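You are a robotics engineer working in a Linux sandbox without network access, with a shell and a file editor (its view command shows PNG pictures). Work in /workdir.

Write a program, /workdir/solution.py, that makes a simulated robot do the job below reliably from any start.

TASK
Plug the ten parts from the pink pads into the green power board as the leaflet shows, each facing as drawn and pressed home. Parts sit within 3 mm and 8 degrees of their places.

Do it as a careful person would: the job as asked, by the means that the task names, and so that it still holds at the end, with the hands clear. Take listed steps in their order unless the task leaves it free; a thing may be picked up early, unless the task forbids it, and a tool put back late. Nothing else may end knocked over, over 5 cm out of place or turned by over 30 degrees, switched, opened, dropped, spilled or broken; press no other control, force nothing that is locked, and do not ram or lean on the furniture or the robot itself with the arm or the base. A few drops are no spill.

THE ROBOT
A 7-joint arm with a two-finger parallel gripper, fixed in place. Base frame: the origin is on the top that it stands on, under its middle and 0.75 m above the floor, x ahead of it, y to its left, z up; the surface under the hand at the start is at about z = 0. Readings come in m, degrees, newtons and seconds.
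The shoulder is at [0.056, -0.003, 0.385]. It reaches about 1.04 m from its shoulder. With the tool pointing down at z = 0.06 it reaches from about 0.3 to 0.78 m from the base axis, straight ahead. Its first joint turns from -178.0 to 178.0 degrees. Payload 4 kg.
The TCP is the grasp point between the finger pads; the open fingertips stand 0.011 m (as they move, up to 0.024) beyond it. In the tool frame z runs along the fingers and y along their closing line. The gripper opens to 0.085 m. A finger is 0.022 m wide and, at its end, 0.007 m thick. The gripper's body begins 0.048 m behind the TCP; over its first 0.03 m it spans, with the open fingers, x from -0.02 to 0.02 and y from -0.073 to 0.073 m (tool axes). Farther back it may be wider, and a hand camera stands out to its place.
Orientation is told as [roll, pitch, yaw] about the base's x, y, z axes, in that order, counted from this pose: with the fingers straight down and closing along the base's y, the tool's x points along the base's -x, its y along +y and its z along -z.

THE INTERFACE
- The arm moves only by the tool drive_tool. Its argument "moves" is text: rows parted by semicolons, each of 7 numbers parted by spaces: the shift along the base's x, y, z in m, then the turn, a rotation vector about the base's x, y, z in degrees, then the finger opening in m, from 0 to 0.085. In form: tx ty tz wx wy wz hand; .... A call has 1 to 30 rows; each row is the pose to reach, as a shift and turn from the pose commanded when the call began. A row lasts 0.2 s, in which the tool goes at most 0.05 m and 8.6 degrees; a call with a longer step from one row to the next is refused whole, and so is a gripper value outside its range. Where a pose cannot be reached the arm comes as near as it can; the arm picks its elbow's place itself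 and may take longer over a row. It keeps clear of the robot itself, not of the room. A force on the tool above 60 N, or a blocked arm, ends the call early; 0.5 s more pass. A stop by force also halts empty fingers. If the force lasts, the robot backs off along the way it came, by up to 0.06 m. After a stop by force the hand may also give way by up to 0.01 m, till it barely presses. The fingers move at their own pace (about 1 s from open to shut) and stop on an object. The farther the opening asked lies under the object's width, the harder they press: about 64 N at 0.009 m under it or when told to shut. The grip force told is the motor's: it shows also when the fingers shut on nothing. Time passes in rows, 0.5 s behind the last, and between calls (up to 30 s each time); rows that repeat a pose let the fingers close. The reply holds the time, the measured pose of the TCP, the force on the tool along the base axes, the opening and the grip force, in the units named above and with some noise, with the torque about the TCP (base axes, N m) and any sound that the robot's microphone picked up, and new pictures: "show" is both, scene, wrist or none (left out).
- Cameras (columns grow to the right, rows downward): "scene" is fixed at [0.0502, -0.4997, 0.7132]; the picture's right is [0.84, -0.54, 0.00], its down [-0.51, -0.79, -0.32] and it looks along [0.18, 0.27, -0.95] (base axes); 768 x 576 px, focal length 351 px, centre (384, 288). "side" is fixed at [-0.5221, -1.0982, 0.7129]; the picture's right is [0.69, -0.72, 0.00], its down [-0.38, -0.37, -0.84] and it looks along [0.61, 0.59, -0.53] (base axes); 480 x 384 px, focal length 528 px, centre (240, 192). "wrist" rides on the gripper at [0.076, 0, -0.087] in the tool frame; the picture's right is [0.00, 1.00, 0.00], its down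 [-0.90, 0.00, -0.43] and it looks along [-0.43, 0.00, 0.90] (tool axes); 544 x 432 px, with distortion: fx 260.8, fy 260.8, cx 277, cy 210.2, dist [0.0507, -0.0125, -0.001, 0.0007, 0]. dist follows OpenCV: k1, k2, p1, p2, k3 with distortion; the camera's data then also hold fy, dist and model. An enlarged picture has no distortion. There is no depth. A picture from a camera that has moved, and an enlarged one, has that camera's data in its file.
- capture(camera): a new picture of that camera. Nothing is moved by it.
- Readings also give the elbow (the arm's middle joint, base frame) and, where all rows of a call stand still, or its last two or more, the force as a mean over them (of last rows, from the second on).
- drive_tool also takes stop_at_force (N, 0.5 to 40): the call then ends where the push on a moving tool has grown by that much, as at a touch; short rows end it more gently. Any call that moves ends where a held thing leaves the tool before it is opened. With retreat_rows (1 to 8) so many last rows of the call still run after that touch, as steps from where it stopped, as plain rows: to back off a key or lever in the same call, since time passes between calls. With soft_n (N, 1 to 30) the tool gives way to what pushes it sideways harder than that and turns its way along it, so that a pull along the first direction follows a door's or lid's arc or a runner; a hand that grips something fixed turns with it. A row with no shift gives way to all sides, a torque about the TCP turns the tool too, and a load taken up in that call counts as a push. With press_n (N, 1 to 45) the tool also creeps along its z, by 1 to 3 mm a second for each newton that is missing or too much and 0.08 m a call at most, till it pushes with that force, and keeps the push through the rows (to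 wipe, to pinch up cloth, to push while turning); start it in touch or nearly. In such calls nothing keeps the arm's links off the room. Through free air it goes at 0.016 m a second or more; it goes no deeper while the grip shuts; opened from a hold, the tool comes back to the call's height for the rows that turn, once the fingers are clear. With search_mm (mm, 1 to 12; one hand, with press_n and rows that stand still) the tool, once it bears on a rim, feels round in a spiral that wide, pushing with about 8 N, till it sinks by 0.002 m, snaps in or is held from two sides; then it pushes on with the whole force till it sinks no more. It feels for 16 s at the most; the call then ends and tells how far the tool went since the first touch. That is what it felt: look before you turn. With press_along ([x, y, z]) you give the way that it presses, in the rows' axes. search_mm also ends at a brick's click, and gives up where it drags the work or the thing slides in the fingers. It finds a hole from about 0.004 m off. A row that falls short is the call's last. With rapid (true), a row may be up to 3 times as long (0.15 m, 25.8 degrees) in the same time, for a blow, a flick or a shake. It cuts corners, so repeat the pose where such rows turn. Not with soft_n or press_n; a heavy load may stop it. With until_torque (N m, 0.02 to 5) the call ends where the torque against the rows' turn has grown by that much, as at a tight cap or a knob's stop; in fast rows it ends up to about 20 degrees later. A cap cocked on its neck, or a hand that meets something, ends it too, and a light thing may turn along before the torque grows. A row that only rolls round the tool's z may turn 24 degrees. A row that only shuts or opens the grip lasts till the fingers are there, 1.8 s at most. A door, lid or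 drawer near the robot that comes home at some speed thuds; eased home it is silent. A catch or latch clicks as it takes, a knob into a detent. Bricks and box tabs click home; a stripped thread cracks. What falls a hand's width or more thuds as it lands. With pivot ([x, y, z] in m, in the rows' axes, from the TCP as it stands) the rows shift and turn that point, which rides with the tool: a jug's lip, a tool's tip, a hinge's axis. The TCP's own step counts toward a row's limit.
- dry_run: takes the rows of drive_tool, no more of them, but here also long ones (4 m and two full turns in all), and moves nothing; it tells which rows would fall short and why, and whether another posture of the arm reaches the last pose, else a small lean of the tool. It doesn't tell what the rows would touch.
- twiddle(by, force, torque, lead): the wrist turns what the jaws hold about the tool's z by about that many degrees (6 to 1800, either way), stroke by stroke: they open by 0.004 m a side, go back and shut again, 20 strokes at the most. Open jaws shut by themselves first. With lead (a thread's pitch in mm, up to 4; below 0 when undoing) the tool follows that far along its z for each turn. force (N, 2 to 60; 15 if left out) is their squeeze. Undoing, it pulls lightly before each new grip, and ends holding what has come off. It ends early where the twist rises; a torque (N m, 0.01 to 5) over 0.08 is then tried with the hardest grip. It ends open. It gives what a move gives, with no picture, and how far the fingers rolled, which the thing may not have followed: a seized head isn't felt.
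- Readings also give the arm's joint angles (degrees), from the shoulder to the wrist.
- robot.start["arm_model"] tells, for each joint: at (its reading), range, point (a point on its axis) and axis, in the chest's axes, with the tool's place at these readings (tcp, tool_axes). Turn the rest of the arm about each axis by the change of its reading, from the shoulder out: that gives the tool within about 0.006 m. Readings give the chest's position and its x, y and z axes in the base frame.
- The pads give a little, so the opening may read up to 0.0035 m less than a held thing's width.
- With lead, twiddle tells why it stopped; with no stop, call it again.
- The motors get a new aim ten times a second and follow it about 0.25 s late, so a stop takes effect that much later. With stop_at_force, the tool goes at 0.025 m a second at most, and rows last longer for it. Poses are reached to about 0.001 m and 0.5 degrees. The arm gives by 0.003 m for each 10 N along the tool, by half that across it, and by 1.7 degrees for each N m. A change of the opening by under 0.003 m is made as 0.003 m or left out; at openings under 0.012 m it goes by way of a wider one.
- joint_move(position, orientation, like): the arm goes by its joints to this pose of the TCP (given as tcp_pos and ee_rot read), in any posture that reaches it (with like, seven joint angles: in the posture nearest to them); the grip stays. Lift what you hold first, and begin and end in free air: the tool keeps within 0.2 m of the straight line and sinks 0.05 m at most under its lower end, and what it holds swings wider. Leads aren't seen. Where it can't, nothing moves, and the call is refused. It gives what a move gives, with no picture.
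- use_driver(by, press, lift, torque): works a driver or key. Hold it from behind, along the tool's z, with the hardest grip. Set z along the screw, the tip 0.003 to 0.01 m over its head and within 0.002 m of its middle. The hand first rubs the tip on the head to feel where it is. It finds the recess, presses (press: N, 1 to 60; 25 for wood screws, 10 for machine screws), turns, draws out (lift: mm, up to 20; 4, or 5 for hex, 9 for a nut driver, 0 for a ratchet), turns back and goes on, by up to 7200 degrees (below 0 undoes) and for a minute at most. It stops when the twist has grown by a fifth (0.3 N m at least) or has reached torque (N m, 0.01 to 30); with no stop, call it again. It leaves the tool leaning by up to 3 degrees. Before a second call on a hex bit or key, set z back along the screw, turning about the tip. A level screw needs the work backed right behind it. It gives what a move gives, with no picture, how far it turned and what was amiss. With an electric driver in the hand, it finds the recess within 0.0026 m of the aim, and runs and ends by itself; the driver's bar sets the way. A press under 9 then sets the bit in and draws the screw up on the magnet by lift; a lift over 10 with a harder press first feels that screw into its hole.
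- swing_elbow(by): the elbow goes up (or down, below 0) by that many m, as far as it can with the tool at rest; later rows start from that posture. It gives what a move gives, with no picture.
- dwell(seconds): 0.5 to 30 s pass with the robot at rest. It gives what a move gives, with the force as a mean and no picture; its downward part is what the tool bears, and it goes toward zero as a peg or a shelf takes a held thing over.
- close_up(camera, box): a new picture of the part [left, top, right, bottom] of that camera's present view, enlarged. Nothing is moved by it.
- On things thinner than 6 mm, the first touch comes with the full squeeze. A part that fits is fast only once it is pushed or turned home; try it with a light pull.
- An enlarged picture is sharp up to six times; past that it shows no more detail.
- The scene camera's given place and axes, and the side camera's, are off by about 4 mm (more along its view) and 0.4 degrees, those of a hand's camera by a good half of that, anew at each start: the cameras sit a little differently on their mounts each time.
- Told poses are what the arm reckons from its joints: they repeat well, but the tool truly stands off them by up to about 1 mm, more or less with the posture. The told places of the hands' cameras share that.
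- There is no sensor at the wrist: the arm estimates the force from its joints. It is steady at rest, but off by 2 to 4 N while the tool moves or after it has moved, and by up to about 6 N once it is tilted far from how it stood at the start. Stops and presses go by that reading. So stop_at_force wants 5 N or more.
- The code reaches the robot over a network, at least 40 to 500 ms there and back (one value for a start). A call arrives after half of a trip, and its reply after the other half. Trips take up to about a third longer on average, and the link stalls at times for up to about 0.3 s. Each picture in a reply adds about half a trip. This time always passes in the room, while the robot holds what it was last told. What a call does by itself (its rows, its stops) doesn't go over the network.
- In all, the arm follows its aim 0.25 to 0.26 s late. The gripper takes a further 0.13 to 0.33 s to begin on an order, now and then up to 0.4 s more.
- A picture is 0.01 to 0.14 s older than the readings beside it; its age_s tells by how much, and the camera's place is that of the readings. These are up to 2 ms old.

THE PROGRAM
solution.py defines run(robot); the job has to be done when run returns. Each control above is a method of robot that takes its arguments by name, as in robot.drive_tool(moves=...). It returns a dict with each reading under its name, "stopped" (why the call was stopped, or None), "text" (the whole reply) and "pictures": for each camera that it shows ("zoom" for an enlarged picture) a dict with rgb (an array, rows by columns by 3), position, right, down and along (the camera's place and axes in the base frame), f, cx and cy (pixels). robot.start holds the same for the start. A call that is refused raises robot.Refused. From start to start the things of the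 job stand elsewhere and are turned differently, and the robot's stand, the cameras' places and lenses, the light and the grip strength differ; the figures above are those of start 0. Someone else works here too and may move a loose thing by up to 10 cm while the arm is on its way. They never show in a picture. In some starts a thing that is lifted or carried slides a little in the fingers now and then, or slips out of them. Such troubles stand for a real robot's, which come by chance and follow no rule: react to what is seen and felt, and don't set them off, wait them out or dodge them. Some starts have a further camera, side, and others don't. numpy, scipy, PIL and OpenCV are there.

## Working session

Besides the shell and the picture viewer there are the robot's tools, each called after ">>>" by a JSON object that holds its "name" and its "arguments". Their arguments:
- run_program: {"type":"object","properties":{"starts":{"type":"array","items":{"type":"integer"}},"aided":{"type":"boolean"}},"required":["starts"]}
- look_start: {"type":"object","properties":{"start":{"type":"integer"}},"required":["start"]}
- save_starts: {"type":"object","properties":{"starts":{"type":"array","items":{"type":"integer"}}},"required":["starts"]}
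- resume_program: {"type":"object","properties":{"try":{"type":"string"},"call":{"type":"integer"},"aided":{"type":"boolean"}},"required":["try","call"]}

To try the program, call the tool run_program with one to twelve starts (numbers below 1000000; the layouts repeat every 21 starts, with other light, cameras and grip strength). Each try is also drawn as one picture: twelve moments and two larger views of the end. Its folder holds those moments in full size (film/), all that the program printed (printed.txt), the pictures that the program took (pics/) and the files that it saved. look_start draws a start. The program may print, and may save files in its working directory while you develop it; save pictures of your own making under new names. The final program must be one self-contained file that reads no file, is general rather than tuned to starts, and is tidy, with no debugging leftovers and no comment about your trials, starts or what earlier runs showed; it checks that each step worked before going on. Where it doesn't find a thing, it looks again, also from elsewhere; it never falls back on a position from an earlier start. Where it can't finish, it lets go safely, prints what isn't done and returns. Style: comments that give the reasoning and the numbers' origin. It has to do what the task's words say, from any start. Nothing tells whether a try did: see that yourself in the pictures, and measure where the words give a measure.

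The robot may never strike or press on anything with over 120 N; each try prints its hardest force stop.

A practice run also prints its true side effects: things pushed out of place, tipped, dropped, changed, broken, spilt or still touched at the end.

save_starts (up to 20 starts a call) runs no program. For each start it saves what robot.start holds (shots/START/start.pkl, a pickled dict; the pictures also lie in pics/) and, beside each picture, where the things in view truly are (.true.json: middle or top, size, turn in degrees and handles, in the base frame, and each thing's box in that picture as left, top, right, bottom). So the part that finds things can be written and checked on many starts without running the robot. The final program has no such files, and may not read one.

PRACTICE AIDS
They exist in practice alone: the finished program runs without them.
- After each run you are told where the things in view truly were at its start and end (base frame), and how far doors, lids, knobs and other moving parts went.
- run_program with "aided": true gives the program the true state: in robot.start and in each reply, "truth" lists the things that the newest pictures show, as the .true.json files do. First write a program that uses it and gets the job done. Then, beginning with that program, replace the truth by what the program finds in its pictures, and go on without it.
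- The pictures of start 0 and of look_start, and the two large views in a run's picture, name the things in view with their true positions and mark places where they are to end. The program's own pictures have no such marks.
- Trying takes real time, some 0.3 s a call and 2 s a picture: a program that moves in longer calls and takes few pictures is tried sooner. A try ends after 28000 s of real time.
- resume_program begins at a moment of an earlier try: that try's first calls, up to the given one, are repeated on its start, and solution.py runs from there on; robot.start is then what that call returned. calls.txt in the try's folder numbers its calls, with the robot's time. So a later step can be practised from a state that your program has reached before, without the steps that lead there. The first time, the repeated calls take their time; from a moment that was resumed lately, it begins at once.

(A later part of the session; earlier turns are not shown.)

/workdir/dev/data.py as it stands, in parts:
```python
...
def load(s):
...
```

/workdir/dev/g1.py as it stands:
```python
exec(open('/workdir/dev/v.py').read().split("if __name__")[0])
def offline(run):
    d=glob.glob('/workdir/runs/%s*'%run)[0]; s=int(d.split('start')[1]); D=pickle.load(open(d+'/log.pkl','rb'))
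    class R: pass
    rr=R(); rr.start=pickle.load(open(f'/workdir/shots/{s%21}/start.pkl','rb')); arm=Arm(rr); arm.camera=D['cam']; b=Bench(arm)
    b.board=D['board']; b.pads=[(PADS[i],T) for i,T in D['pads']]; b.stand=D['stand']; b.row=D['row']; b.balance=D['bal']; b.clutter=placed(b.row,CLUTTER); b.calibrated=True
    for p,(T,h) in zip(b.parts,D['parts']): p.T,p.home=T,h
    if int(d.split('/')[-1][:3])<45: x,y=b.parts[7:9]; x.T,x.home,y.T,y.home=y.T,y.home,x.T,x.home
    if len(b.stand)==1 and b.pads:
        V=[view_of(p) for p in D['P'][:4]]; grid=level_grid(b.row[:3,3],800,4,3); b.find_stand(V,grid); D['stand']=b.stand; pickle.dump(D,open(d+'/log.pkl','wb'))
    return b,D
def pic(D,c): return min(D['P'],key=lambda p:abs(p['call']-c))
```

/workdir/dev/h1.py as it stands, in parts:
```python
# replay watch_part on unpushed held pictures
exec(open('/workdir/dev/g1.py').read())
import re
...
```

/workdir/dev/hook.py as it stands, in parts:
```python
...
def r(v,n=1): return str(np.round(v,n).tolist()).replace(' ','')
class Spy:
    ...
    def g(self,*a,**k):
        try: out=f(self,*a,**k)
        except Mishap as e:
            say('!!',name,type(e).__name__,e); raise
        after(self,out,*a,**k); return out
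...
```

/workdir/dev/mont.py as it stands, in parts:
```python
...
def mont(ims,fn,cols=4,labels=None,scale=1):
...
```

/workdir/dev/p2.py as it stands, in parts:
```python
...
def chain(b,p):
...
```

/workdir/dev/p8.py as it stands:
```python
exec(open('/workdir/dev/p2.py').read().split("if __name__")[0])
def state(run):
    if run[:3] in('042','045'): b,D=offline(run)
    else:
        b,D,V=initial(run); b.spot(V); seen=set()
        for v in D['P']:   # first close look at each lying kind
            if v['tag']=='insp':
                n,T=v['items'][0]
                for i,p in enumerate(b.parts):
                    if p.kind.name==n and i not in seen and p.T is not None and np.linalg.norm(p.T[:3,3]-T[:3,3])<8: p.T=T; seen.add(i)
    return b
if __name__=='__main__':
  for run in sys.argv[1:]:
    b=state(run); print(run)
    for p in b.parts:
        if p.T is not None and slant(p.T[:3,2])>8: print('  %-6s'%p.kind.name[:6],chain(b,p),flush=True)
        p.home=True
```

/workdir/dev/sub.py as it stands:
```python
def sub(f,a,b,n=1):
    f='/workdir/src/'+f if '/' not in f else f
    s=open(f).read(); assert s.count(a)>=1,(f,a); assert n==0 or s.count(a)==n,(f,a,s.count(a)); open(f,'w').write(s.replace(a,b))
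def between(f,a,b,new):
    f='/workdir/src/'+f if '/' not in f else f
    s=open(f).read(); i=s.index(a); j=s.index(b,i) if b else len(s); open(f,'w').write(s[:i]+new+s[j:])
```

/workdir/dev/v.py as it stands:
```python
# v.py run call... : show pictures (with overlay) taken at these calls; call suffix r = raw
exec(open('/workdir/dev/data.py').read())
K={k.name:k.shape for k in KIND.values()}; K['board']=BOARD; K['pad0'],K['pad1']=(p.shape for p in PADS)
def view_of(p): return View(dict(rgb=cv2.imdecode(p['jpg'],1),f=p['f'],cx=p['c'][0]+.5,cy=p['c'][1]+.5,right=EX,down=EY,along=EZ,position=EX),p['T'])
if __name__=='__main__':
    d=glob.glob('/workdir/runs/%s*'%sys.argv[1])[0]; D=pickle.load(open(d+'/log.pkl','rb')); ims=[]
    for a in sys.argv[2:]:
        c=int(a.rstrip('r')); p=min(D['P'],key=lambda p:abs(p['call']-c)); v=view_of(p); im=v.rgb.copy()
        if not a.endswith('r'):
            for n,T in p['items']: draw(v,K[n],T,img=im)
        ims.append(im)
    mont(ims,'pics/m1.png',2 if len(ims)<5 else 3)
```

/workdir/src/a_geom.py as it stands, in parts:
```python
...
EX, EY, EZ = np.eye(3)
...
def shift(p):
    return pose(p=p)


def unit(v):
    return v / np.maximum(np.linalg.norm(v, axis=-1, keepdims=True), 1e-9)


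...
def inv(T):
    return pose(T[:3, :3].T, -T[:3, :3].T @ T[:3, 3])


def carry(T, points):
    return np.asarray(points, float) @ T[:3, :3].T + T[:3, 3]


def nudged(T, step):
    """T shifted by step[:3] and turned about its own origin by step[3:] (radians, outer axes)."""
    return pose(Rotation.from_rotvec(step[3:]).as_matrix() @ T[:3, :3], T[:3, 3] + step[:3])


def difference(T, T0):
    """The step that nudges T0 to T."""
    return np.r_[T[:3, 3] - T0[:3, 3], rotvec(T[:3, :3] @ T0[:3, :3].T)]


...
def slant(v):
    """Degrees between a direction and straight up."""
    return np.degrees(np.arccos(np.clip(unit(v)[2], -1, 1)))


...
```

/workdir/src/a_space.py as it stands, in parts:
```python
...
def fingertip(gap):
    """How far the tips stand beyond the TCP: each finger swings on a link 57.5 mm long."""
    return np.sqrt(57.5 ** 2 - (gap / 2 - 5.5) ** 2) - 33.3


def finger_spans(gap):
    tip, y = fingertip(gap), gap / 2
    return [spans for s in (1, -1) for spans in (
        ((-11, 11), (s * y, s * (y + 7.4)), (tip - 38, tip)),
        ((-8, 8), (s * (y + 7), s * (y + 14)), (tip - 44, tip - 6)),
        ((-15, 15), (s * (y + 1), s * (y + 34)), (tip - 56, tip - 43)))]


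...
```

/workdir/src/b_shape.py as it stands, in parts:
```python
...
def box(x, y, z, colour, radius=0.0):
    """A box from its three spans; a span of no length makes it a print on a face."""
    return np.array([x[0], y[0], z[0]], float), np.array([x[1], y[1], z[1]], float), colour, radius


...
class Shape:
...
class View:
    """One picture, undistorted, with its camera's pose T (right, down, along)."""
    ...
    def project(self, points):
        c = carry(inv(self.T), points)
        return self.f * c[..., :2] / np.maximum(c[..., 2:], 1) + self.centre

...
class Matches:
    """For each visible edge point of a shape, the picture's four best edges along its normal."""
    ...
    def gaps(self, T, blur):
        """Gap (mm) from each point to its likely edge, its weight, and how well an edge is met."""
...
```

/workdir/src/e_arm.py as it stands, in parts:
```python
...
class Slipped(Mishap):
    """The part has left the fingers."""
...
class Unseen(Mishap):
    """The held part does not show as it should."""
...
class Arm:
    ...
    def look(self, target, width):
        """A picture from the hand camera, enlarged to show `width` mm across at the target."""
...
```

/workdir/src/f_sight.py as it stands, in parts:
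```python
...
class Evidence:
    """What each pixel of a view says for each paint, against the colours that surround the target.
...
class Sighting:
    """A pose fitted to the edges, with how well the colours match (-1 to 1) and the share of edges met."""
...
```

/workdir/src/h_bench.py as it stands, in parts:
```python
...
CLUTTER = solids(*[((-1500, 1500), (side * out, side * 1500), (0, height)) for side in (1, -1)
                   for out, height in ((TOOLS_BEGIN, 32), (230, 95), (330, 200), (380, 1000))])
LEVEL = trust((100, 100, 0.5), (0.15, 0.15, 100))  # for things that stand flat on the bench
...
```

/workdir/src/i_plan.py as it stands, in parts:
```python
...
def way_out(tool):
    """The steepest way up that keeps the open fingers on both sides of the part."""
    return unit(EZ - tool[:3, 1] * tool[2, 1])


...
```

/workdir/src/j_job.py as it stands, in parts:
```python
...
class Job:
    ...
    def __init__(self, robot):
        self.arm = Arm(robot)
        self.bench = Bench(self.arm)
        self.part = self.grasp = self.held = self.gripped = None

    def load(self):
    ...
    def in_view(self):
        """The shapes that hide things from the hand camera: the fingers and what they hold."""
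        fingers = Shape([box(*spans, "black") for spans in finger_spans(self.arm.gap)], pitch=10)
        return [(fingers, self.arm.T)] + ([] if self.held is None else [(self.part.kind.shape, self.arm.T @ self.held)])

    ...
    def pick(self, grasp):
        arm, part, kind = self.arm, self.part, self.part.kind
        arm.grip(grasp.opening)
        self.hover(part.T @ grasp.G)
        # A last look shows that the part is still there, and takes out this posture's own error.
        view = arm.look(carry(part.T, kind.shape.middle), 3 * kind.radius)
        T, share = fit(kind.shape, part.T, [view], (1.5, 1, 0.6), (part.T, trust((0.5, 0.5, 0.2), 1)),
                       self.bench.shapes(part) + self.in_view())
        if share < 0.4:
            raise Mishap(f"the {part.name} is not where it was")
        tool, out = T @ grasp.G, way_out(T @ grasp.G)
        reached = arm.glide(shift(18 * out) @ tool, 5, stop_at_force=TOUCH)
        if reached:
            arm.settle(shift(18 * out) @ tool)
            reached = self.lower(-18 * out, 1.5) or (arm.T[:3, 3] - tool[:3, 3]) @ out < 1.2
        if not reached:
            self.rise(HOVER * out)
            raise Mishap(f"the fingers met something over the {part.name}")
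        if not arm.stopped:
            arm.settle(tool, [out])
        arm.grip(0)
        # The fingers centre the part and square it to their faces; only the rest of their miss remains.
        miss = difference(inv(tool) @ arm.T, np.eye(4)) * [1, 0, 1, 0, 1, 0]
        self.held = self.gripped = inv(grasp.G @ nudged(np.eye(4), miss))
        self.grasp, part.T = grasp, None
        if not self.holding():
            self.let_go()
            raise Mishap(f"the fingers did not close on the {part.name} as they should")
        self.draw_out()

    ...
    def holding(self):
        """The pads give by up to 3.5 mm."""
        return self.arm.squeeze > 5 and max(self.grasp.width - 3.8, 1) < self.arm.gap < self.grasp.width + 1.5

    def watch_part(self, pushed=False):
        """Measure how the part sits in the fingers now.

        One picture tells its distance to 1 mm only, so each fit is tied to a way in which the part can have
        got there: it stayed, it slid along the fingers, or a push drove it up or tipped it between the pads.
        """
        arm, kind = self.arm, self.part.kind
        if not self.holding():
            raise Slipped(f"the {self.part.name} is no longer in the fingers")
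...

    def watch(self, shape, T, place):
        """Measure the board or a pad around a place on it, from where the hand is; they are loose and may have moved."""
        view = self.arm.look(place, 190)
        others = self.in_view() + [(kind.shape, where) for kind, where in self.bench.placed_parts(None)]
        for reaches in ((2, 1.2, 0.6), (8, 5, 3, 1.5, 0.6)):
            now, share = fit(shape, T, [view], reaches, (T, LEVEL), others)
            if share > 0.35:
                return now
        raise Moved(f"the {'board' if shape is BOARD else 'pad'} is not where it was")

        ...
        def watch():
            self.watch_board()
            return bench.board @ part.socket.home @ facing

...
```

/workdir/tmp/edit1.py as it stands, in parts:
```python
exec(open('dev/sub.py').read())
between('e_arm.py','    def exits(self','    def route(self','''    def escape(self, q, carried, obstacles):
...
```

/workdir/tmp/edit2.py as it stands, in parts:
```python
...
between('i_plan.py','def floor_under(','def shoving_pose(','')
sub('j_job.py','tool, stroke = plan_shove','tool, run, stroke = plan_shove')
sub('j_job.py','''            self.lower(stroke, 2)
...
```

```bash
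cd /workdir && awk -F'[][]' '$2>=310 && $2<=424' runs/047_start257/log.txt | grep -v "glide" | cut -c1-130 | head -60; python dev/v.py 047_start257 326 334 341 407 409 424
```

```text
[310] inspect driver (DRIVE A) True 0.73/0.82 [34.5,-245.8,17.2]
[311]   pad 0.76 [0.1,-0.8,-0.4]
[311] PLAN driver (DRIVE A) at [34.5,-245.8,17.2] tilt0 dir 4s w11.4 bite8.9 ax1 lean 5/5 camup tip [-6.3,0.0,5.9]
[312]    grip 17.4 -> 17.7 0N F [3.0,0.2,0.7]
[319]    grip 0.0 -> 11.1 56N F [2.3,-1.1,0.2]
[324] draw_out done
[324] pick done
[325]   held [-0.2,-0.2,-0.3] [0.0,0.1,0.1] 0.66 grip 11.1 56N
[327]   board [0.1,0.0,0.1] 0.52
[328]   held [-0.2,-0.2,-0.2] [-0.1,0.3,0.1] 0.63 grip 11.1 57N
[330]   board [-0.4,0.2,-0.0] 0.46
[331]   held [-0.2,-0.2,-0.3] [-0.1,0.2,0.0] 0.62 grip 11.1 56N
[338]   PUSH driver (DRIVE A) (0.8,0.1)6.6@3 5.7@6 5.6@11 5.6@16 6.2@1 no 16
[339]   held [1.0,-0.2,-0.6] [-0.0,5.4,0.0] 0.62 grip 11.1 56N
[342]   board [-0.0,-0.1,0.2] 0.46
[343]   held [1.0,-0.3,-0.6] [0.1,5.5,0.1] 0.61 grip 11.1 57N
[351]   PUSH driver (DRIVE A) (0.0,0.1)5.5@-0 5.5@4 5.4@11 5.4@16 5.5@0 no 16
[352]   held [1.1,-0.2,-0.7] [0.1,5.8,0.1] 0.60 grip 11.1 56N
[355]   board [-0.2,-0.1,0.0] 0.48
[356]   held [1.1,-0.3,-0.8] [0.2,6.0,0.0] 0.60 grip 11.1 57N
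[364]   PUSH driver (DRIVE A) (-0.4,-0.1)5.9@1 5.4@6 5.4@12 5.4@17 5.3@23 5.4@2 no 23
[365]   held [1.2,-0.3,-1.0] [0.1,5.6,-0.0] 0.62 grip 11.1 57N
[368]   board [-0.0,-0.0,-0.1] 0.46
[369]   held [1.2,-0.3,-1.0] [0.1,5.8,0.0] 0.60 grip 11.1 56N
[378]   PUSH driver (DRIVE A) (0.9,0.1)5.8@1 5.7@8 5.7@12 5.7@18 5.7@1 no 18
[379]   held [1.3,-0.3,-1.1] [0.1,5.7,-0.0] 0.61 grip 11.1 56N
[382]   board [-0.2,-0.1,0.3] 0.49
[383]   held [1.3,-0.3,-1.1] [0.1,5.8,0.0] 0.60 grip 11.1 57N
[390]   PUSH driver (DRIVE A) (0.0,-0.1)5.6@3 5.5@6 5.6@13 5.6@18 5.6@1 no 18
[391]   held [1.4,-0.3,-1.3] [0.1,5.4,0.0] 0.61 grip 11.1 57N
[394]   board [0.1,-0.0,-0.2] 0.48
[395]   held [1.3,-0.3,-1.3] [0.2,5.7,0.1] 0.61 grip 11.1 57N
[402]   PUSH driver (DRIVE A) (0.3,0.4)6.1@1 6.0@8 6.1@13 6.0@20 6.1@2 no 20
[403]   held [0.7,-0.3,-1.7] [0.2,0.0,-0.0] 0.66 grip 11.1 57N
[406]   board [-0.1,-0.1,0.1] 0.48
[407]   held [0.6,-0.3,-1.7] [0.2,-0.1,0.1] 0.63 grip 11.1 57N
[419]   PUSH driver (DRIVE A) (-1.4,0.4)7.4@4 6.5@7 6.1@12 5.0@14 4.7@19 3.9@24 (-0.6,-0.0)1.0@23 (-0.5,-0.0)1.0@-1 SNAP
[420]    grip 17.4 -> 17.1 0N F [2.7,-0.1,-1.1]
[422] insert done
[423]   board [0.0,0.0,-0.1] 0.51
[424]   shows_home driver (DRIVE A) True 0.78 [0.2,-0.0,0.2,-0.1,0.1,0.1]
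```

View /workdir/pics/m1.png

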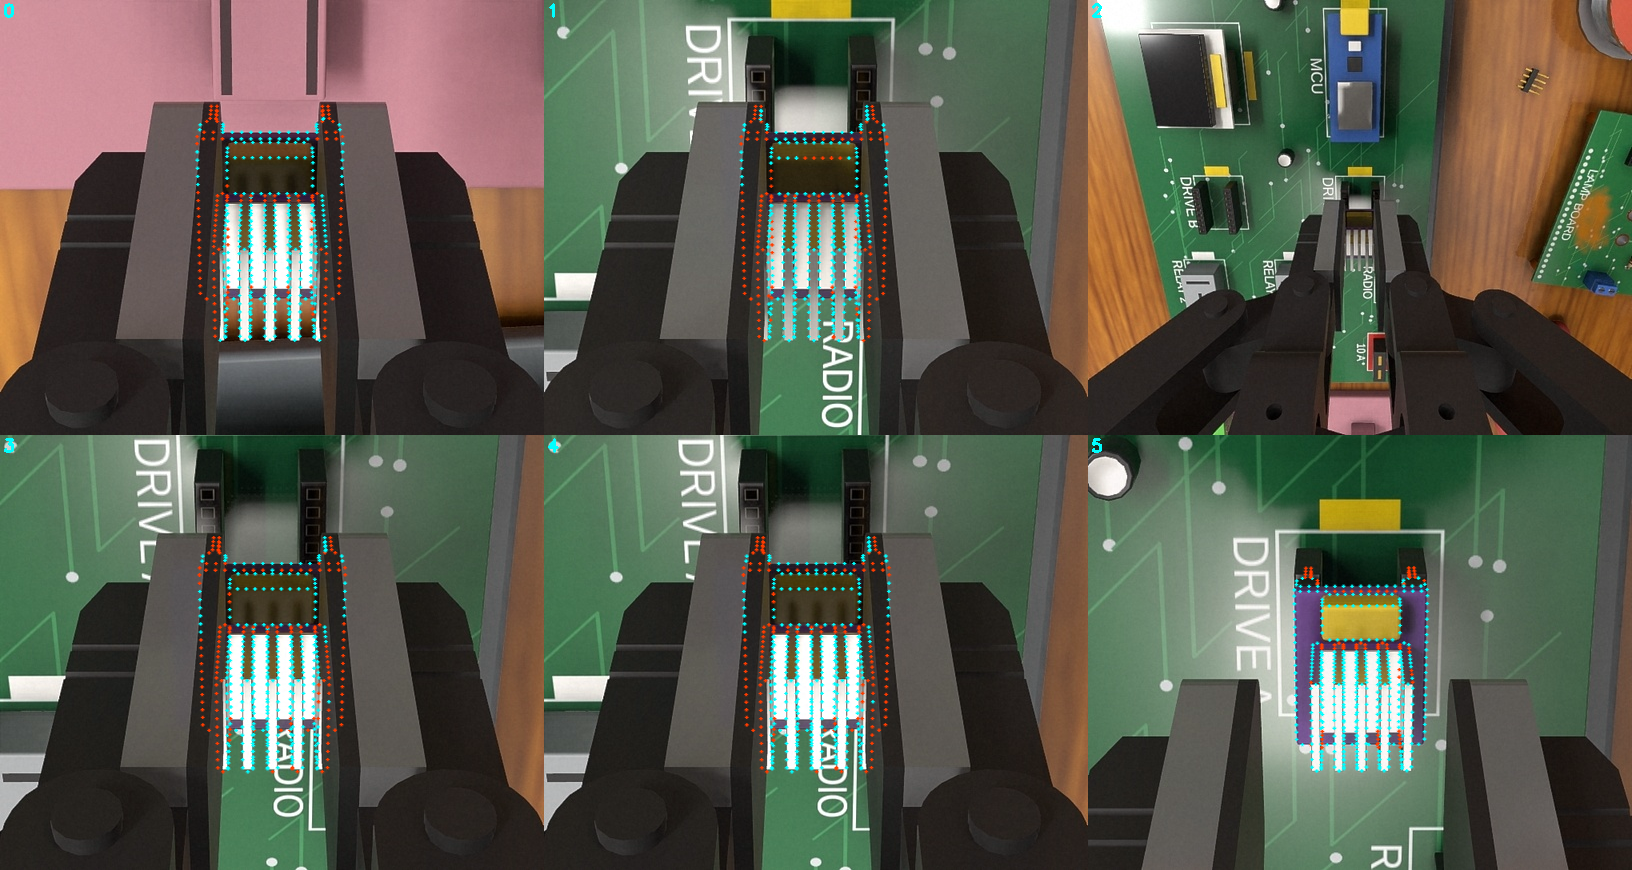

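```bash
cd /workdir && cat > dev/h2.py <<'E'
exec(open('/workdir/dev/g1.py').read())
ims=[]
for run in sys.argv[1:]:
    d=glob.glob('/workdir/runs/%s*'%run)[0]; D=pickle.load(open(d+'/log.pkl','rb')); H=[p for p in D['P'] if p['tag']=='held']
    for a,b in zip(H,H[1:]):
        if not np.allclose(a['G'],b['G']): continue
        ha,hb=(inv(p['tool'])@p['items'][0][1] for p in(a,b)); s=difference(hb,ha)
        if np.linalg.norm(s[:3])<1.2 and np.degrees(np.linalg.norm(s[3:]))<2.5: continue
        A,B=(cv2.imdecode(p['jpg'],0) for p in(a,b)); k=b['f']/a['f']
        A=cv2.warpAffine(A,np.array([[k,0,b['c'][0]-k*a['c'][0]],[0,k,b['c'][1]-k*a['c'][1]]]),B.shape[::-1])
        def e(I):
            I=cv2.GaussianBlur(I.astype('f'),(0,0),1); g=np.hypot(cv2.Sobel(I,5,1,0),cv2.Sobel(I,5,0,1))/(cv2.GaussianBlur(I,(0,0),3)+30); return np.clip(g*330,0,255).astype('u1')
        im=np.ascontiguousarray(np.dstack([e(A),e(B),e(B)])[60:372,116:428])
        cv2.putText(im,'%s %d %s'%(run[-3:],b['call'],b['items'][0][0][:7]),(25,14),0,.5,(255,255,0),1); cv2.putText(im,'%.1f %.1f  %.1fd'%(s[0],s[2],np.degrees(s[4])),(2,305),0,.55,(255,255,0),1); ims.append(im)
print(len(ims)); mont(ims[:24],'pics/m1.png',6)
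E
python dev/h2.py 047_start257 047_start259 047_start249 047_start251 046_start228 046_start236 046_start238 046_start244
```

```text
20
```

View /workdir/pics/m1.png

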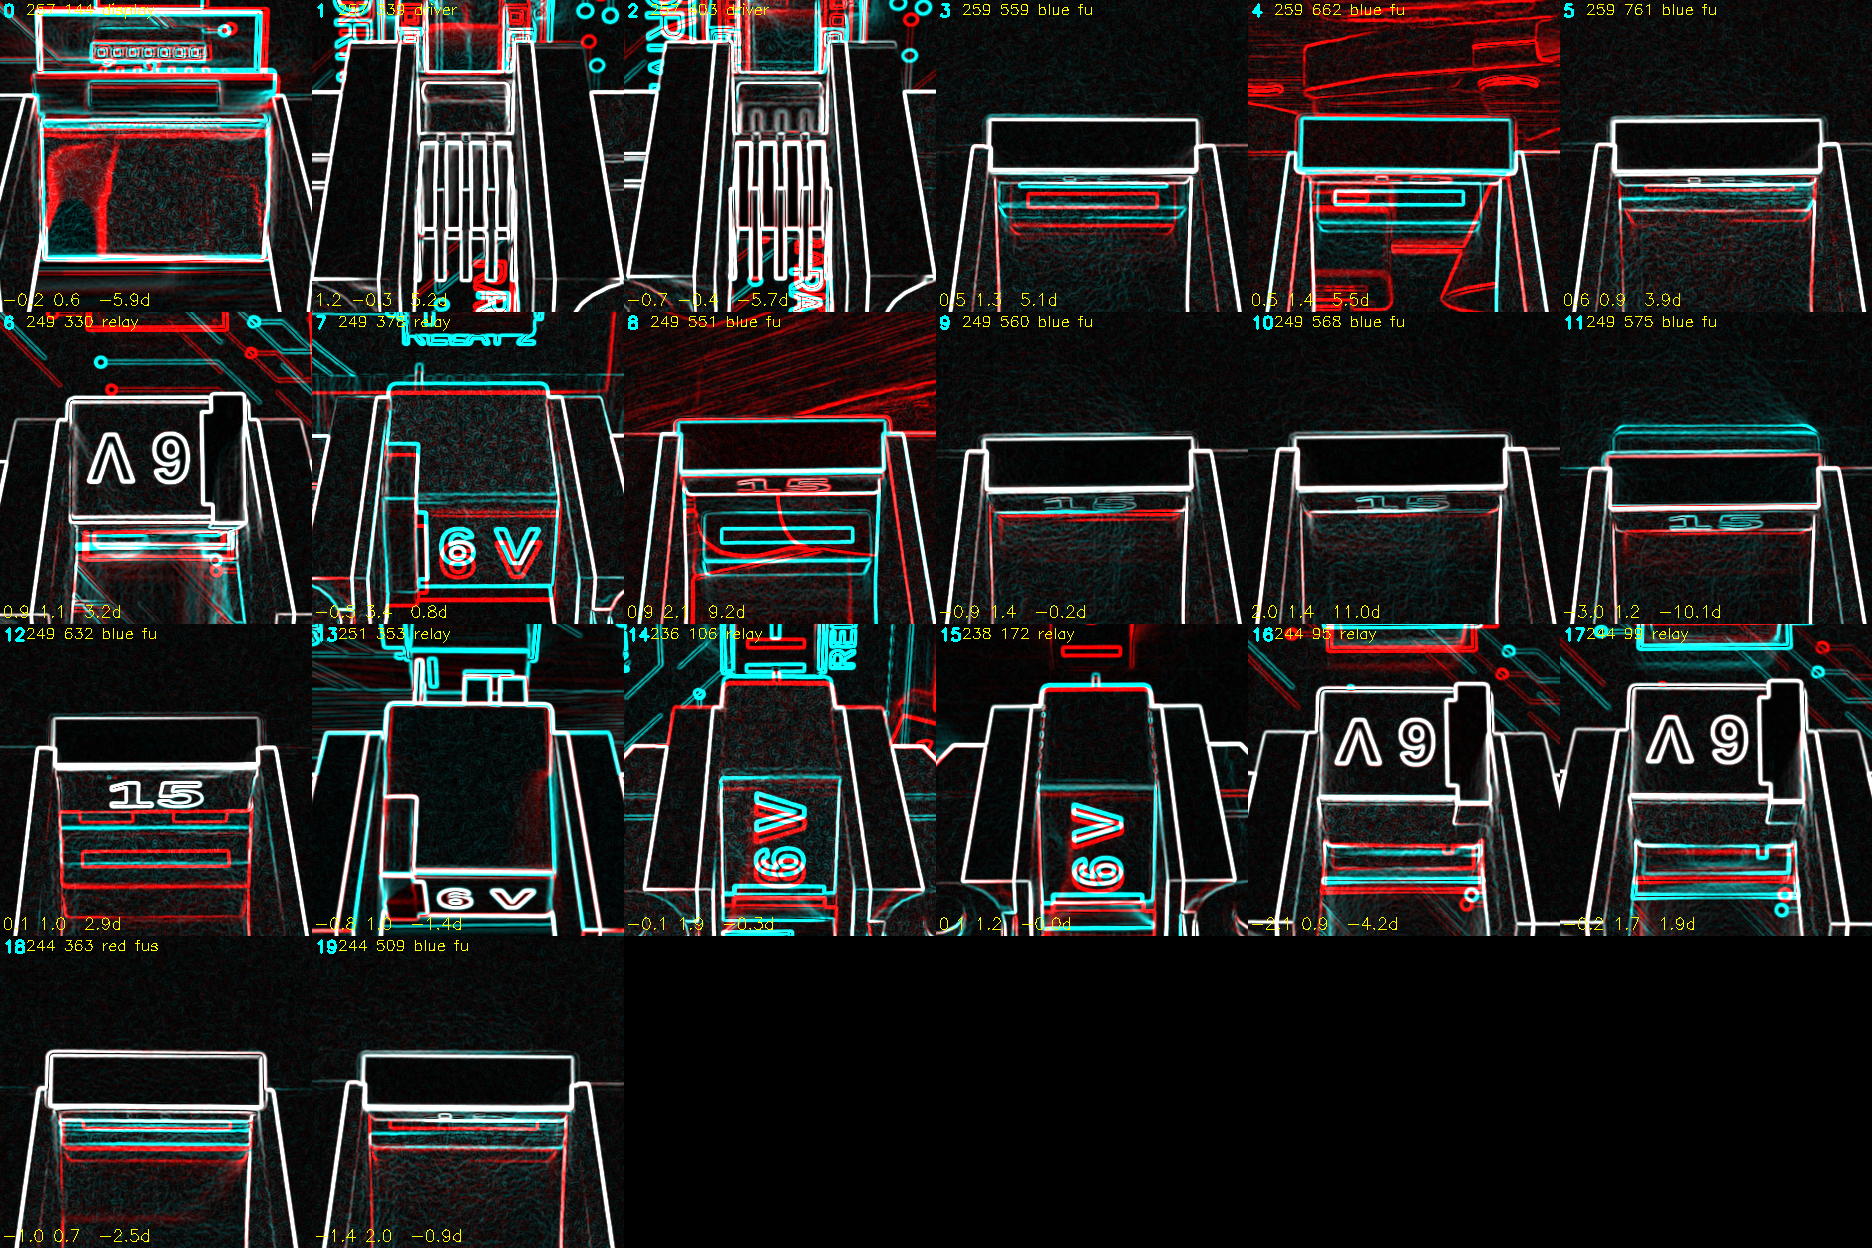

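```bash
cd /workdir && cat > dev/h3.py <<'E'
exec(open('/workdir/dev/g1.py').read())
KN={k.name:k for k in KIND.values()}
def cross(p,held,kind,blur=.3):
    v=view_of(p); T=p['tool']@held; f=[(Shape([box(*spans,'black') for spans in finger_spans(p['gap'])],pitch=10),p['tool'])]
    m=Matches(kind.shape,T,v,1.0,f); g,_,met=m.gaps(T,blur); out=np.full(len(kind.shape.core),np.nan); k=(met>.3)&(np.abs(m.normal[:,1])>.7); out[m.index[k]]=g[k]; return out
R=[]
for run in sys.argv[1:]:
    d=glob.glob('/workdir/runs/%s*'%run)[0]; D=pickle.load(open(d+'/log.pkl','rb')); H=[p for p in D['P'] if p['tag']=='held']
    for a,b in zip(H,H[1:]):
        if not np.allclose(a['G'],b['G']) or b['call']-a['call']>30: continue
        kind=KN[a['items'][0][0]]; held=inv(a['tool'])@a['items'][0][1]; x,y=cross(a,held,kind),cross(b,held,kind)
        n=np.isfinite(x).sum(); s=(np.abs(x-y)<.1).sum()/max(n,1); both=np.isfinite(x-y)
        R.append((s,n,run,a,b,np.median(np.abs(x-y)[both]) if both.any() else 9))
R.sort(key=lambda r:r[0]); print(len(R),np.histogram([r[0] for r in R],np.linspace(0,1,11))[0]); ims=[]
for s,n,run,a,b,md in R[:24]:
    A,B=(cv2.imdecode(p['jpg'],0) for p in(a,b)); k=b['f']/a['f']
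    A=cv2.warpAffine(A,np.array([[k,0,b['c'][0]-k*a['c'][0]],[0,k,b['c'][1]-k*a['c'][1]]]),B.shape[::-1])
    def e(I):
        I=cv2.GaussianBlur(I.astype('f'),(0,0),1); g=np.hypot(cv2.Sobel(I,5,1,0),cv2.Sobel(I,5,0,1))/(cv2.GaussianBlur(I,(0,0),3)+30); return np.clip(g*330,0,255).astype('u1')
    im=np.ascontiguousarray(np.dstack([e(A),e(B),e(B)])[60:372,116:428])
    cv2.putText(im,'%s %d %s'%(run[-3:],b['call'],b['items'][0][0][:7]),(25,14),0,.5,(255,255,0),1); cv2.putText(im,'%.2f n%d %.2f'%(s,n,md),(2,305),0,.6,(255,255,0),2); ims.append(im)
mont(ims,'pics/m1.png',6)
E
python dev/h3.py 047_start257 047_start259 047_start249 047_start251 046_start228 046_start236 046_start238 046_start244 039_start121 039_start123
```

```text
260 [ 7  2  4  6 10 22 35 61 80 33]
```

View /workdir/pics/m1.png

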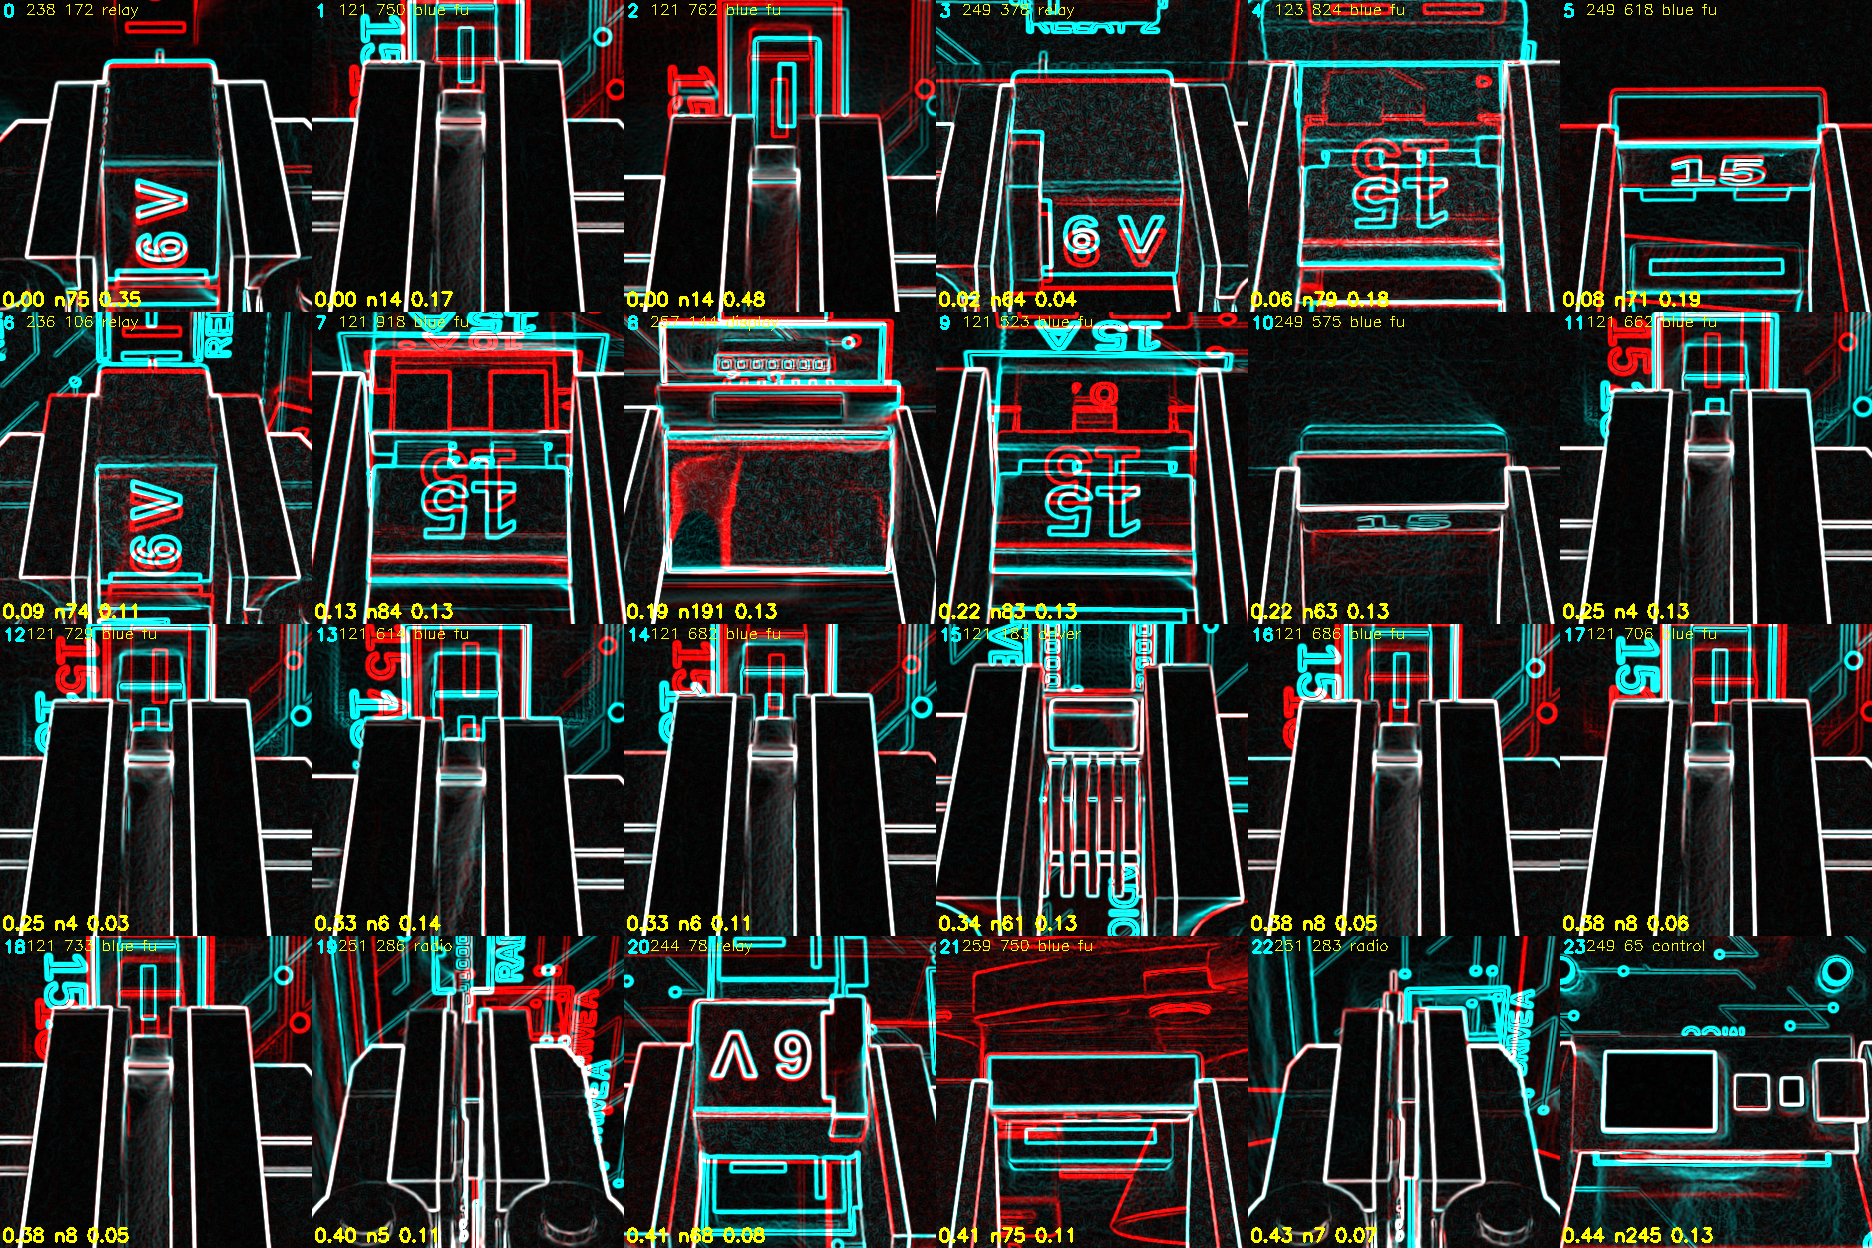

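```bash
cd /workdir && cat > tmp/edit3.py <<'E'
exec(open('dev/sub.py').read())
between('j_job.py','    def watch_part(self','    def watch(self','''    def cross_edges(self, view, fingers):
        """How far the picture's edges lie off those of the held part that run across it; nan where there are none."""
        shape, T = self.part.kind.shape, self.arm.T @ self.held
        found, edges = Matches(shape, T, view, 1.0, fingers), np.full(len(shape.core), np.nan)
        gap, _, met = found.gaps(T, 0.3)
        edges[found.index] = np.where((met > 0.3) & (np.abs(found.normal[:, 1]) > 0.7), gap, np.nan)
        return edges

    def watch_part(self, pushed=False):
        """Measure how the part sits in the fingers now.

        One picture tells its distance to 1 mm only, so each fit is tied to a way in which the part can have
        got there: it stayed, it slid along the fingers, or a push drove it up or tipped it between the pads.
        """
        arm, kind = self.arm, self.part.kind
        if not self.holding():
            raise Slipped(f"the {self.part.name} is no longer in the fingers")
        T, fingers = arm.T @ self.gripped, self.in_view()[:1]
        middle = carry(T, kind.shape.middle)
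        view = arm.look(middle, 3 * kind.radius + 10)
        evidence = [Evidence(view, self.bench.balance, middle, kind.radius + 5, fingers)]
        _, y, z = arm.T[:3, :3].T
        patch = carry(arm.T, (fingertip(arm.gap) - self.grasp.bite / 2) * EZ)
        slide, lift = np.r_[z, 0, 0, 0], np.r_[way_out(arm.T), 0, 0, 0]
        tip = np.radians(np.r_[np.cross(y, T[:3, 3] - patch), y])
        sight = unit(middle - view.T[:3, 3])
        scatter = np.diag([0.4] * 3 + [np.radians(0.6)] * 3) - 0.35 * np.outer(*[np.r_[sight, 0, 0, 0]] * 2)

        def tried(step, *ways):
            spread, S = np.vstack([scatter, *ways]), nudged(T, step)
            return Sighting(kind, evidence, S, fingers, (S, np.linalg.inv(spread.T @ spread)))

        def merit(found):
            # A pose must not gain by turning its faint edges out of sight.
            now, before = (Matches(kind.shape, S, view, 0.6, fingers).length.sum() + 5 for S in (found.T, T))
            step = difference(found.T @ shift(kind.body), T @ shift(kind.body))
            return (found.share * min(now / before, 1) + 0.3 * found.match
                    - 0.01 * np.linalg.norm(step[:3]) - 0.3 * np.linalg.norm(step[3:]))

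        found = stayed = tried(np.zeros(6))
        # All these ways move the part up or down in the picture. A change of light leaves over 40 % of its edges in place.
        if (np.abs(self.cross_edges(view, fingers) - self.edges) < 0.1).sum() <= 0.4 * np.isfinite(self.edges).sum():
            others = [tried(mm * slide, 1.5 * slide, 3 * tip) for mm in np.arange(0, self.grasp.bite + 2.5, 2.5)]
            others += [tried(mm * lift + degrees * tip, 1.5 * lift, 4 * tip)
                       for mm in (0, 2.5, 5) for degrees in (-20, -10, 0, 10, 20) if pushed]
            found = max(stayed, *others, key=lambda found: merit(found) + 0.05 * (found is stayed and not pushed))
            if found.share < 0.35:
                raise Unseen(f"the {self.part.name} does not show in the fingers as it should")
        self.held = inv(arm.T) @ found.T
        self.edges = self.cross_edges(view, fingers)
        if found is not stayed:
            self.gripped = self.held

''')
sub('j_job.py','''        self.grasp, part.T = grasp, None
''','''        self.grasp, self.edges, part.T = grasp, np.nan, None
''')
sub('j_job.py','''        self.part = self.grasp = self.held = self.gripped = None
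''','''        self.part = self.grasp = self.held = self.gripped = self.edges = None
''')
E
python tmp/edit3.py; cat > dev/q7.py <<'E'
exec(open('/workdir/dev/g1.py').read())
ims=[]
for s,cam in((0,'side'),(2,'side'),(4,'side'),(3,'side'),(16,'side'),(20,'side')):
    v=View(pickle.load(open(f'shots/{s}/start.pkl','rb'))['pictures'][cam]); im=v.rgb.copy()
    for x,z,c in((480,450,(255,0,0)),(680,450,(0,255,0)),(680,0,(0,255,255))):
        for y in range(-1200,1,50): cv2.circle(im,tuple(v.project(np.array((x,y,z))).astype(int).tolist()),1+(y%200==0),c,-1)
    ims.append(cv2.resize(im,(640,512)))
mont(ims,'pics/m1.png',3)
E
python dev/q7.py
```

```text
(no output)
```

View /workdir/pics/m1.png

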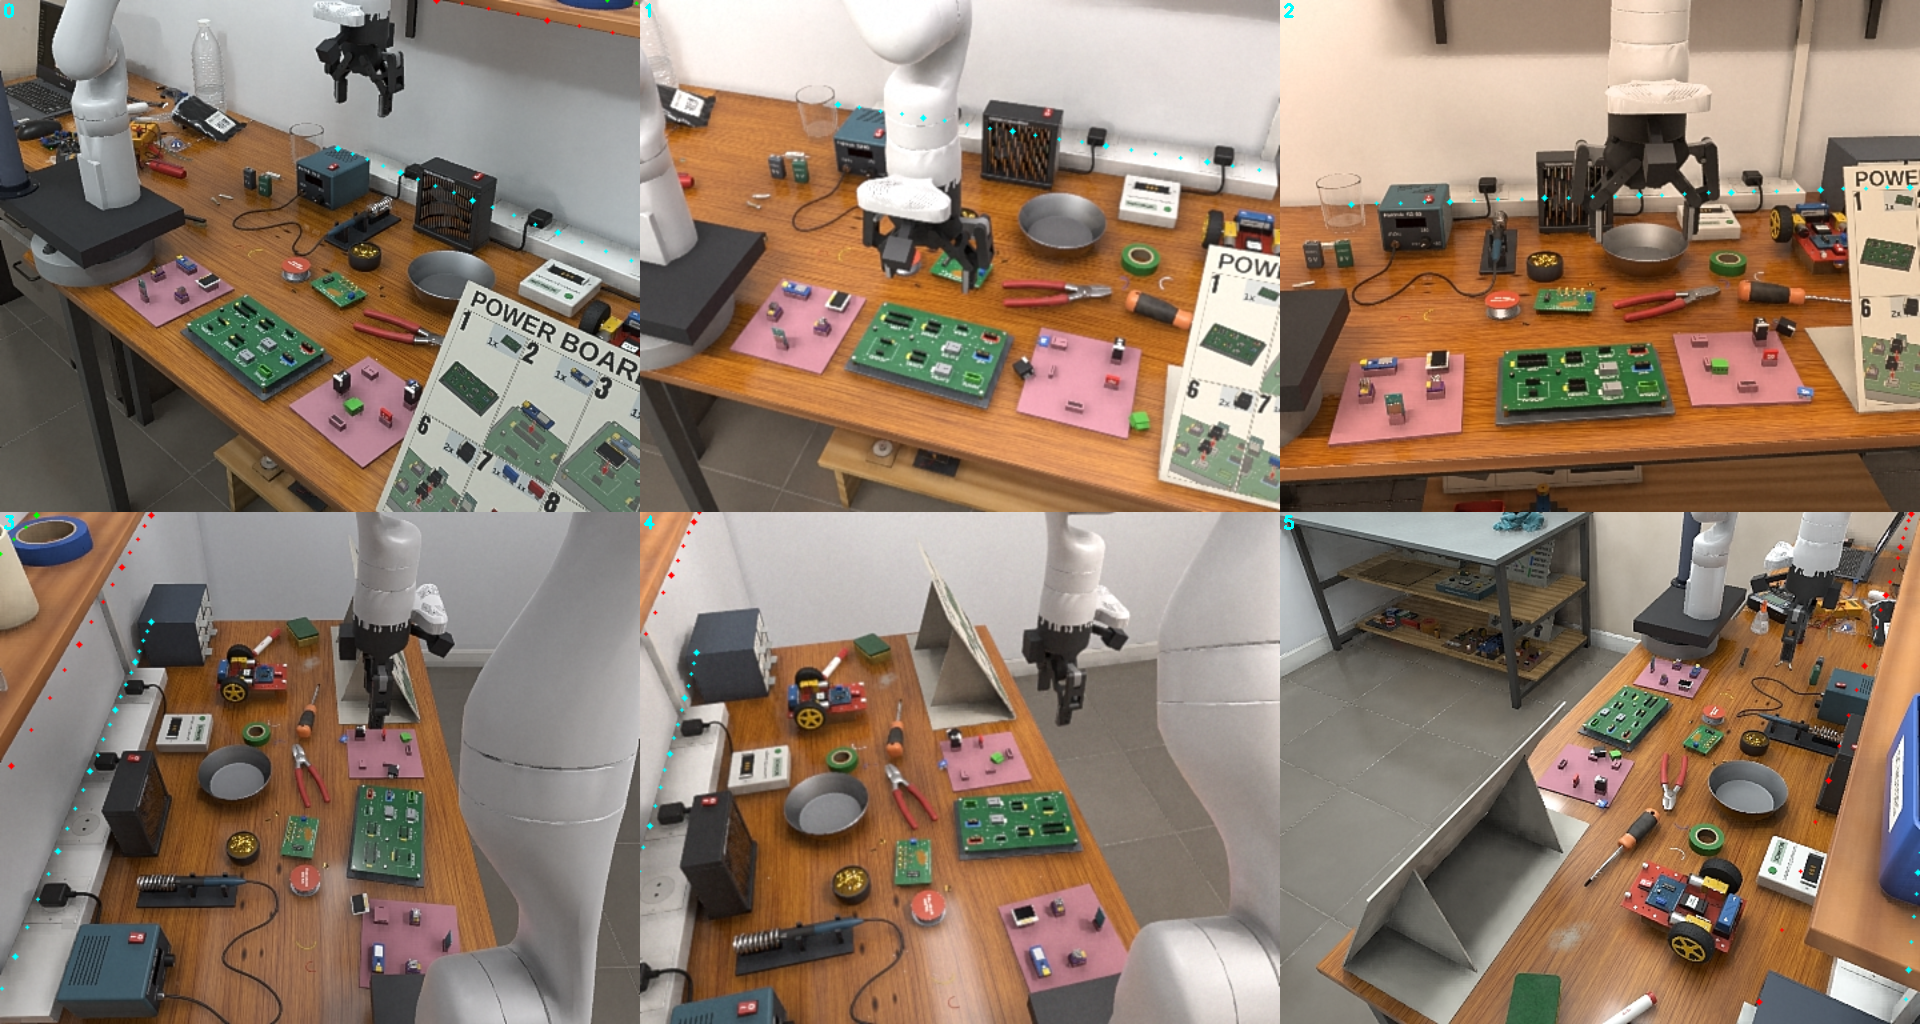

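```bash
cd /workdir && sed -i 's/(330, 200), (380, 1000))/(330, 200), (435, 1000))/' src/h_bench.py && cat > dev/p9.py <<'E'
exec(open("/workdir/dev/p8.py").read().split("\nif __"+"name__")[0])
for run in sys.argv[1:]:
    b=state(run); out=[]
    for p in b.parts:
        if p.T is not None and slant(p.T[:3,2])<=8:
            s=chain(b,p); out.append(p.kind.name[:3]+':'+(' '.join(s.split()[2:6:2]) if s.split()[1]=='DIR' else '['+s+']'))
        p.home=True
    print(run[-3:],int(run.split('start')[1])%21,' '.join(out),flush=True)
E
(timeout 560 python dev/p9.py 042_start213 042_start214 042_start215 042_start216 042_start218 042_start220 042_start221 046_start236 046_start228 047_start257 047_start249 > tmp/a.txt 2>&1 &  timeout 560 python dev/p9.py 045_start222 045_start223 045_start224 045_start225 045_start227 045_start229 045_start240 046_start238 046_start244 038_start0 047_start251 038_start1 > tmp/b.txt 2>&1; wait); cat tmp/a.txt tmp/b.txt | cut -c1-220
```

```text
213 3 con:c5.9 ax0 dri:c2.4 ax1 dri:c3.2 ax0 rad:c4.8 ax1 rel:c2.3 ax0 red:c6.5 ax0
214 4 con:[t3 two c6.7 b2.7 ax1 16/15 z6 | t0 DIR c1.7 b6.0 ax0 5/5 46s] dis:c2.2 ax0 dri:c3.0 ax0 dri:c2.4 ax1 rad:c3.2 ax0 rel:c2.1 ax1 red:c2.9 ax0
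215 5 con:[t6 two c5.5 b2.7 ax1 16/15 z6 | t0 DIR c1.8 b6.0 ax0 5/5 40s] dis:c2.2 ax0 dri:c2.5 ax1 dri:c3.2 ax0 rad:c4.8 ax1 rel:c1.8 ax1 red:c3.0 ax0
216 6 con:[t6 two c5.3 b2.9 ax1 16/15 z6 | t0 DIR c1.7 b6.0 ax0 5/5 36s] dri:c3.3 ax0 rel:c1.9 ax1 red:c3.9 ax0
218 8 con:[t1 two c5.9 b3.3 ax1 15/15 z6 | t0 DIR c1.8 b6.0 ax0 5/5 37s] dis:c2.2 ax0 dri:c3.3 ax0 rad:c4.8 ax1 rel:c2.0 ax1 red:c4.5 ax0
220 10 con:[t6 two c5.9 b3.3 ax1 16/15 z6 | t0 DIR c1.8 b6.0 ax0 5/5 44s] dis:c2.2 ax0 dri:c2.5 ax1 dri:c3.3 ax0 rad:c4.8 ax1 rel:c2.1 ax0 red:c4.9 ax0
221 11 con:[t7 two c5.0 b3.2 ax1 17/15 z6 | t0 DIR c1.7 b6.0 ax0 5/5 45s] dis:c2.2 ax0 dri:c2.5 ax1 dri:c3.2 ax0 rad:c4.8 ax1 rel:c2.3 ax0 red:c5.2 ax0
236 5 con:[t6 two c5.4 b3.9 ax1 16/15 z6 | t0 DIR c1.8 b6.0 ax0 5/5 40s] dis:c2.2 ax0 dri:c2.5 ax1 dri:c3.2 ax0 rad:c4.8 ax1 rel:c1.8 ax1 red:c2.9 ax0
228 18 con:c6.4 ax0 dis:c2.3 ax0 dri:c2.4 ax1 dri:c3.3 ax0 rad:c2.8 ax0 rel:c2.0 ax0 red:c5.3 ax0
257 5 con:[t0 two c5.8 b2.6 ax1 15/15 z6 | t0 DIR c1.8 b6.0 ax0 5/5 40s] dis:c2.2 ax0 dri:c2.5 ax1 dri:c3.2 ax0 rad:c4.8 ax1 rel:c1.8 ax1 red:c3.0 ax0
249 18 con:c5.4 ax0 dis:c2.3 ax0 dri:c2.4 ax1 dri:c3.3 ax0 rad:c2.9 ax0 rel:c2.0 ax0 red:c4.9 ax0
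222 12 con:[t1 two c6.7 b2.7 ax1 16/15 z6 | t0 DIR c1.8 b6.0 ax0 5/5 50s] dis:c2.2 ax0 dri:c2.4 ax1 dri:c3.0 ax0 rad:c2.7 ax0 rel:c2.0 ax1 red:c4.5 ax0
223 13 con:[t7 two c6.2 b3.0 ax1 17/15 z6 | t0 DIR c1.7 b6.0 ax0 0/0 55s] dis:c2.1 ax0 dri:c3.2 ax0 dri:c2.4 ax1 rad:c2.7 ax0 rel:c2.1 ax0 red:c5.6 ax0
224 14 con:[t1 two c5.2 b3.0 ax1 15/15 z6 | t0 DIR c1.7 b6.0 ax0 5/5 46s] dis:c2.2 ax0 dri:c2.5 ax1 dri:c3.0 ax0 rad:c2.8 ax0 rel:c2.1 ax0 red:c3.1 ax0
225 15 con:[t1 two c5.9 b3.3 ax1 15/15 z6 | t0 DIR c1.7 b6.0 ax0 0/0 49s] dri:c2.4 ax1 dri:c3.0 ax0 rad:c3.1 ax0 rel:c2.2 ax0 red:c5.0 ax0
227 17 con:[t5 two c6.2 b3.0 ax1 16/15 z6 | t0 DIR c1.8 b6.0 ax0 0/0 43s] dri:c2.5 ax1 dri:c3.2 ax0 rad:c4.8 ax1 rel:c2.3 ax0 red:c6.7 ax1
229 19 con:[t1 two c5.3 b2.9 ax1 15/15 z6 | t0 DIR c1.8 b6.0 ax0 5/5 54s] dis:c2.2 ax0 dri:c3.0 ax0 dri:c2.5 ax1 rad:c2.7 ax0 rel:c1.9 ax1 red:c3.7 ax0
240 9 con:[t2 two c6.1 b3.0 ax1 15/15 z6 | t0 DIR c1.8 b6.0 ax0 0/0 52s] dri:c2.4 ax1 dri:c3.3 ax0 rad:c3.1 ax0 rel:c2.4 ax0 red:c6.7 ax1
238 7 con:c3.6 ax0 dis:c3.8 ax0 dri:c4.3 ax0 rad:c5.0 ax1 rel:c2.1 ax0 red:c5.0 ax0
244 13 con:[t1 two c4.5 b3.5 ax1 15/15 z6 | t0 DIR c1.7 b6.6 ax0 0/0 46s] dis:c2.2 ax0 dri:c2.4 ax1 dri:c3.0 ax0 rad:c2.7 ax0 rel:c2.1 ax0 red:c5.2 ax0
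rt0 0 con:[t0 two c5.9 b3.2 ax1 15/15 z6 | t0 DIR c1.8 b6.0 ax0 5/5 47s] dis:c2.2 ax0 dri:c2.5 ax1 dri:c3.2 ax0 rad:c4.7 ax1 rel:c1.9 ax1 red:c4.1 ax0
```

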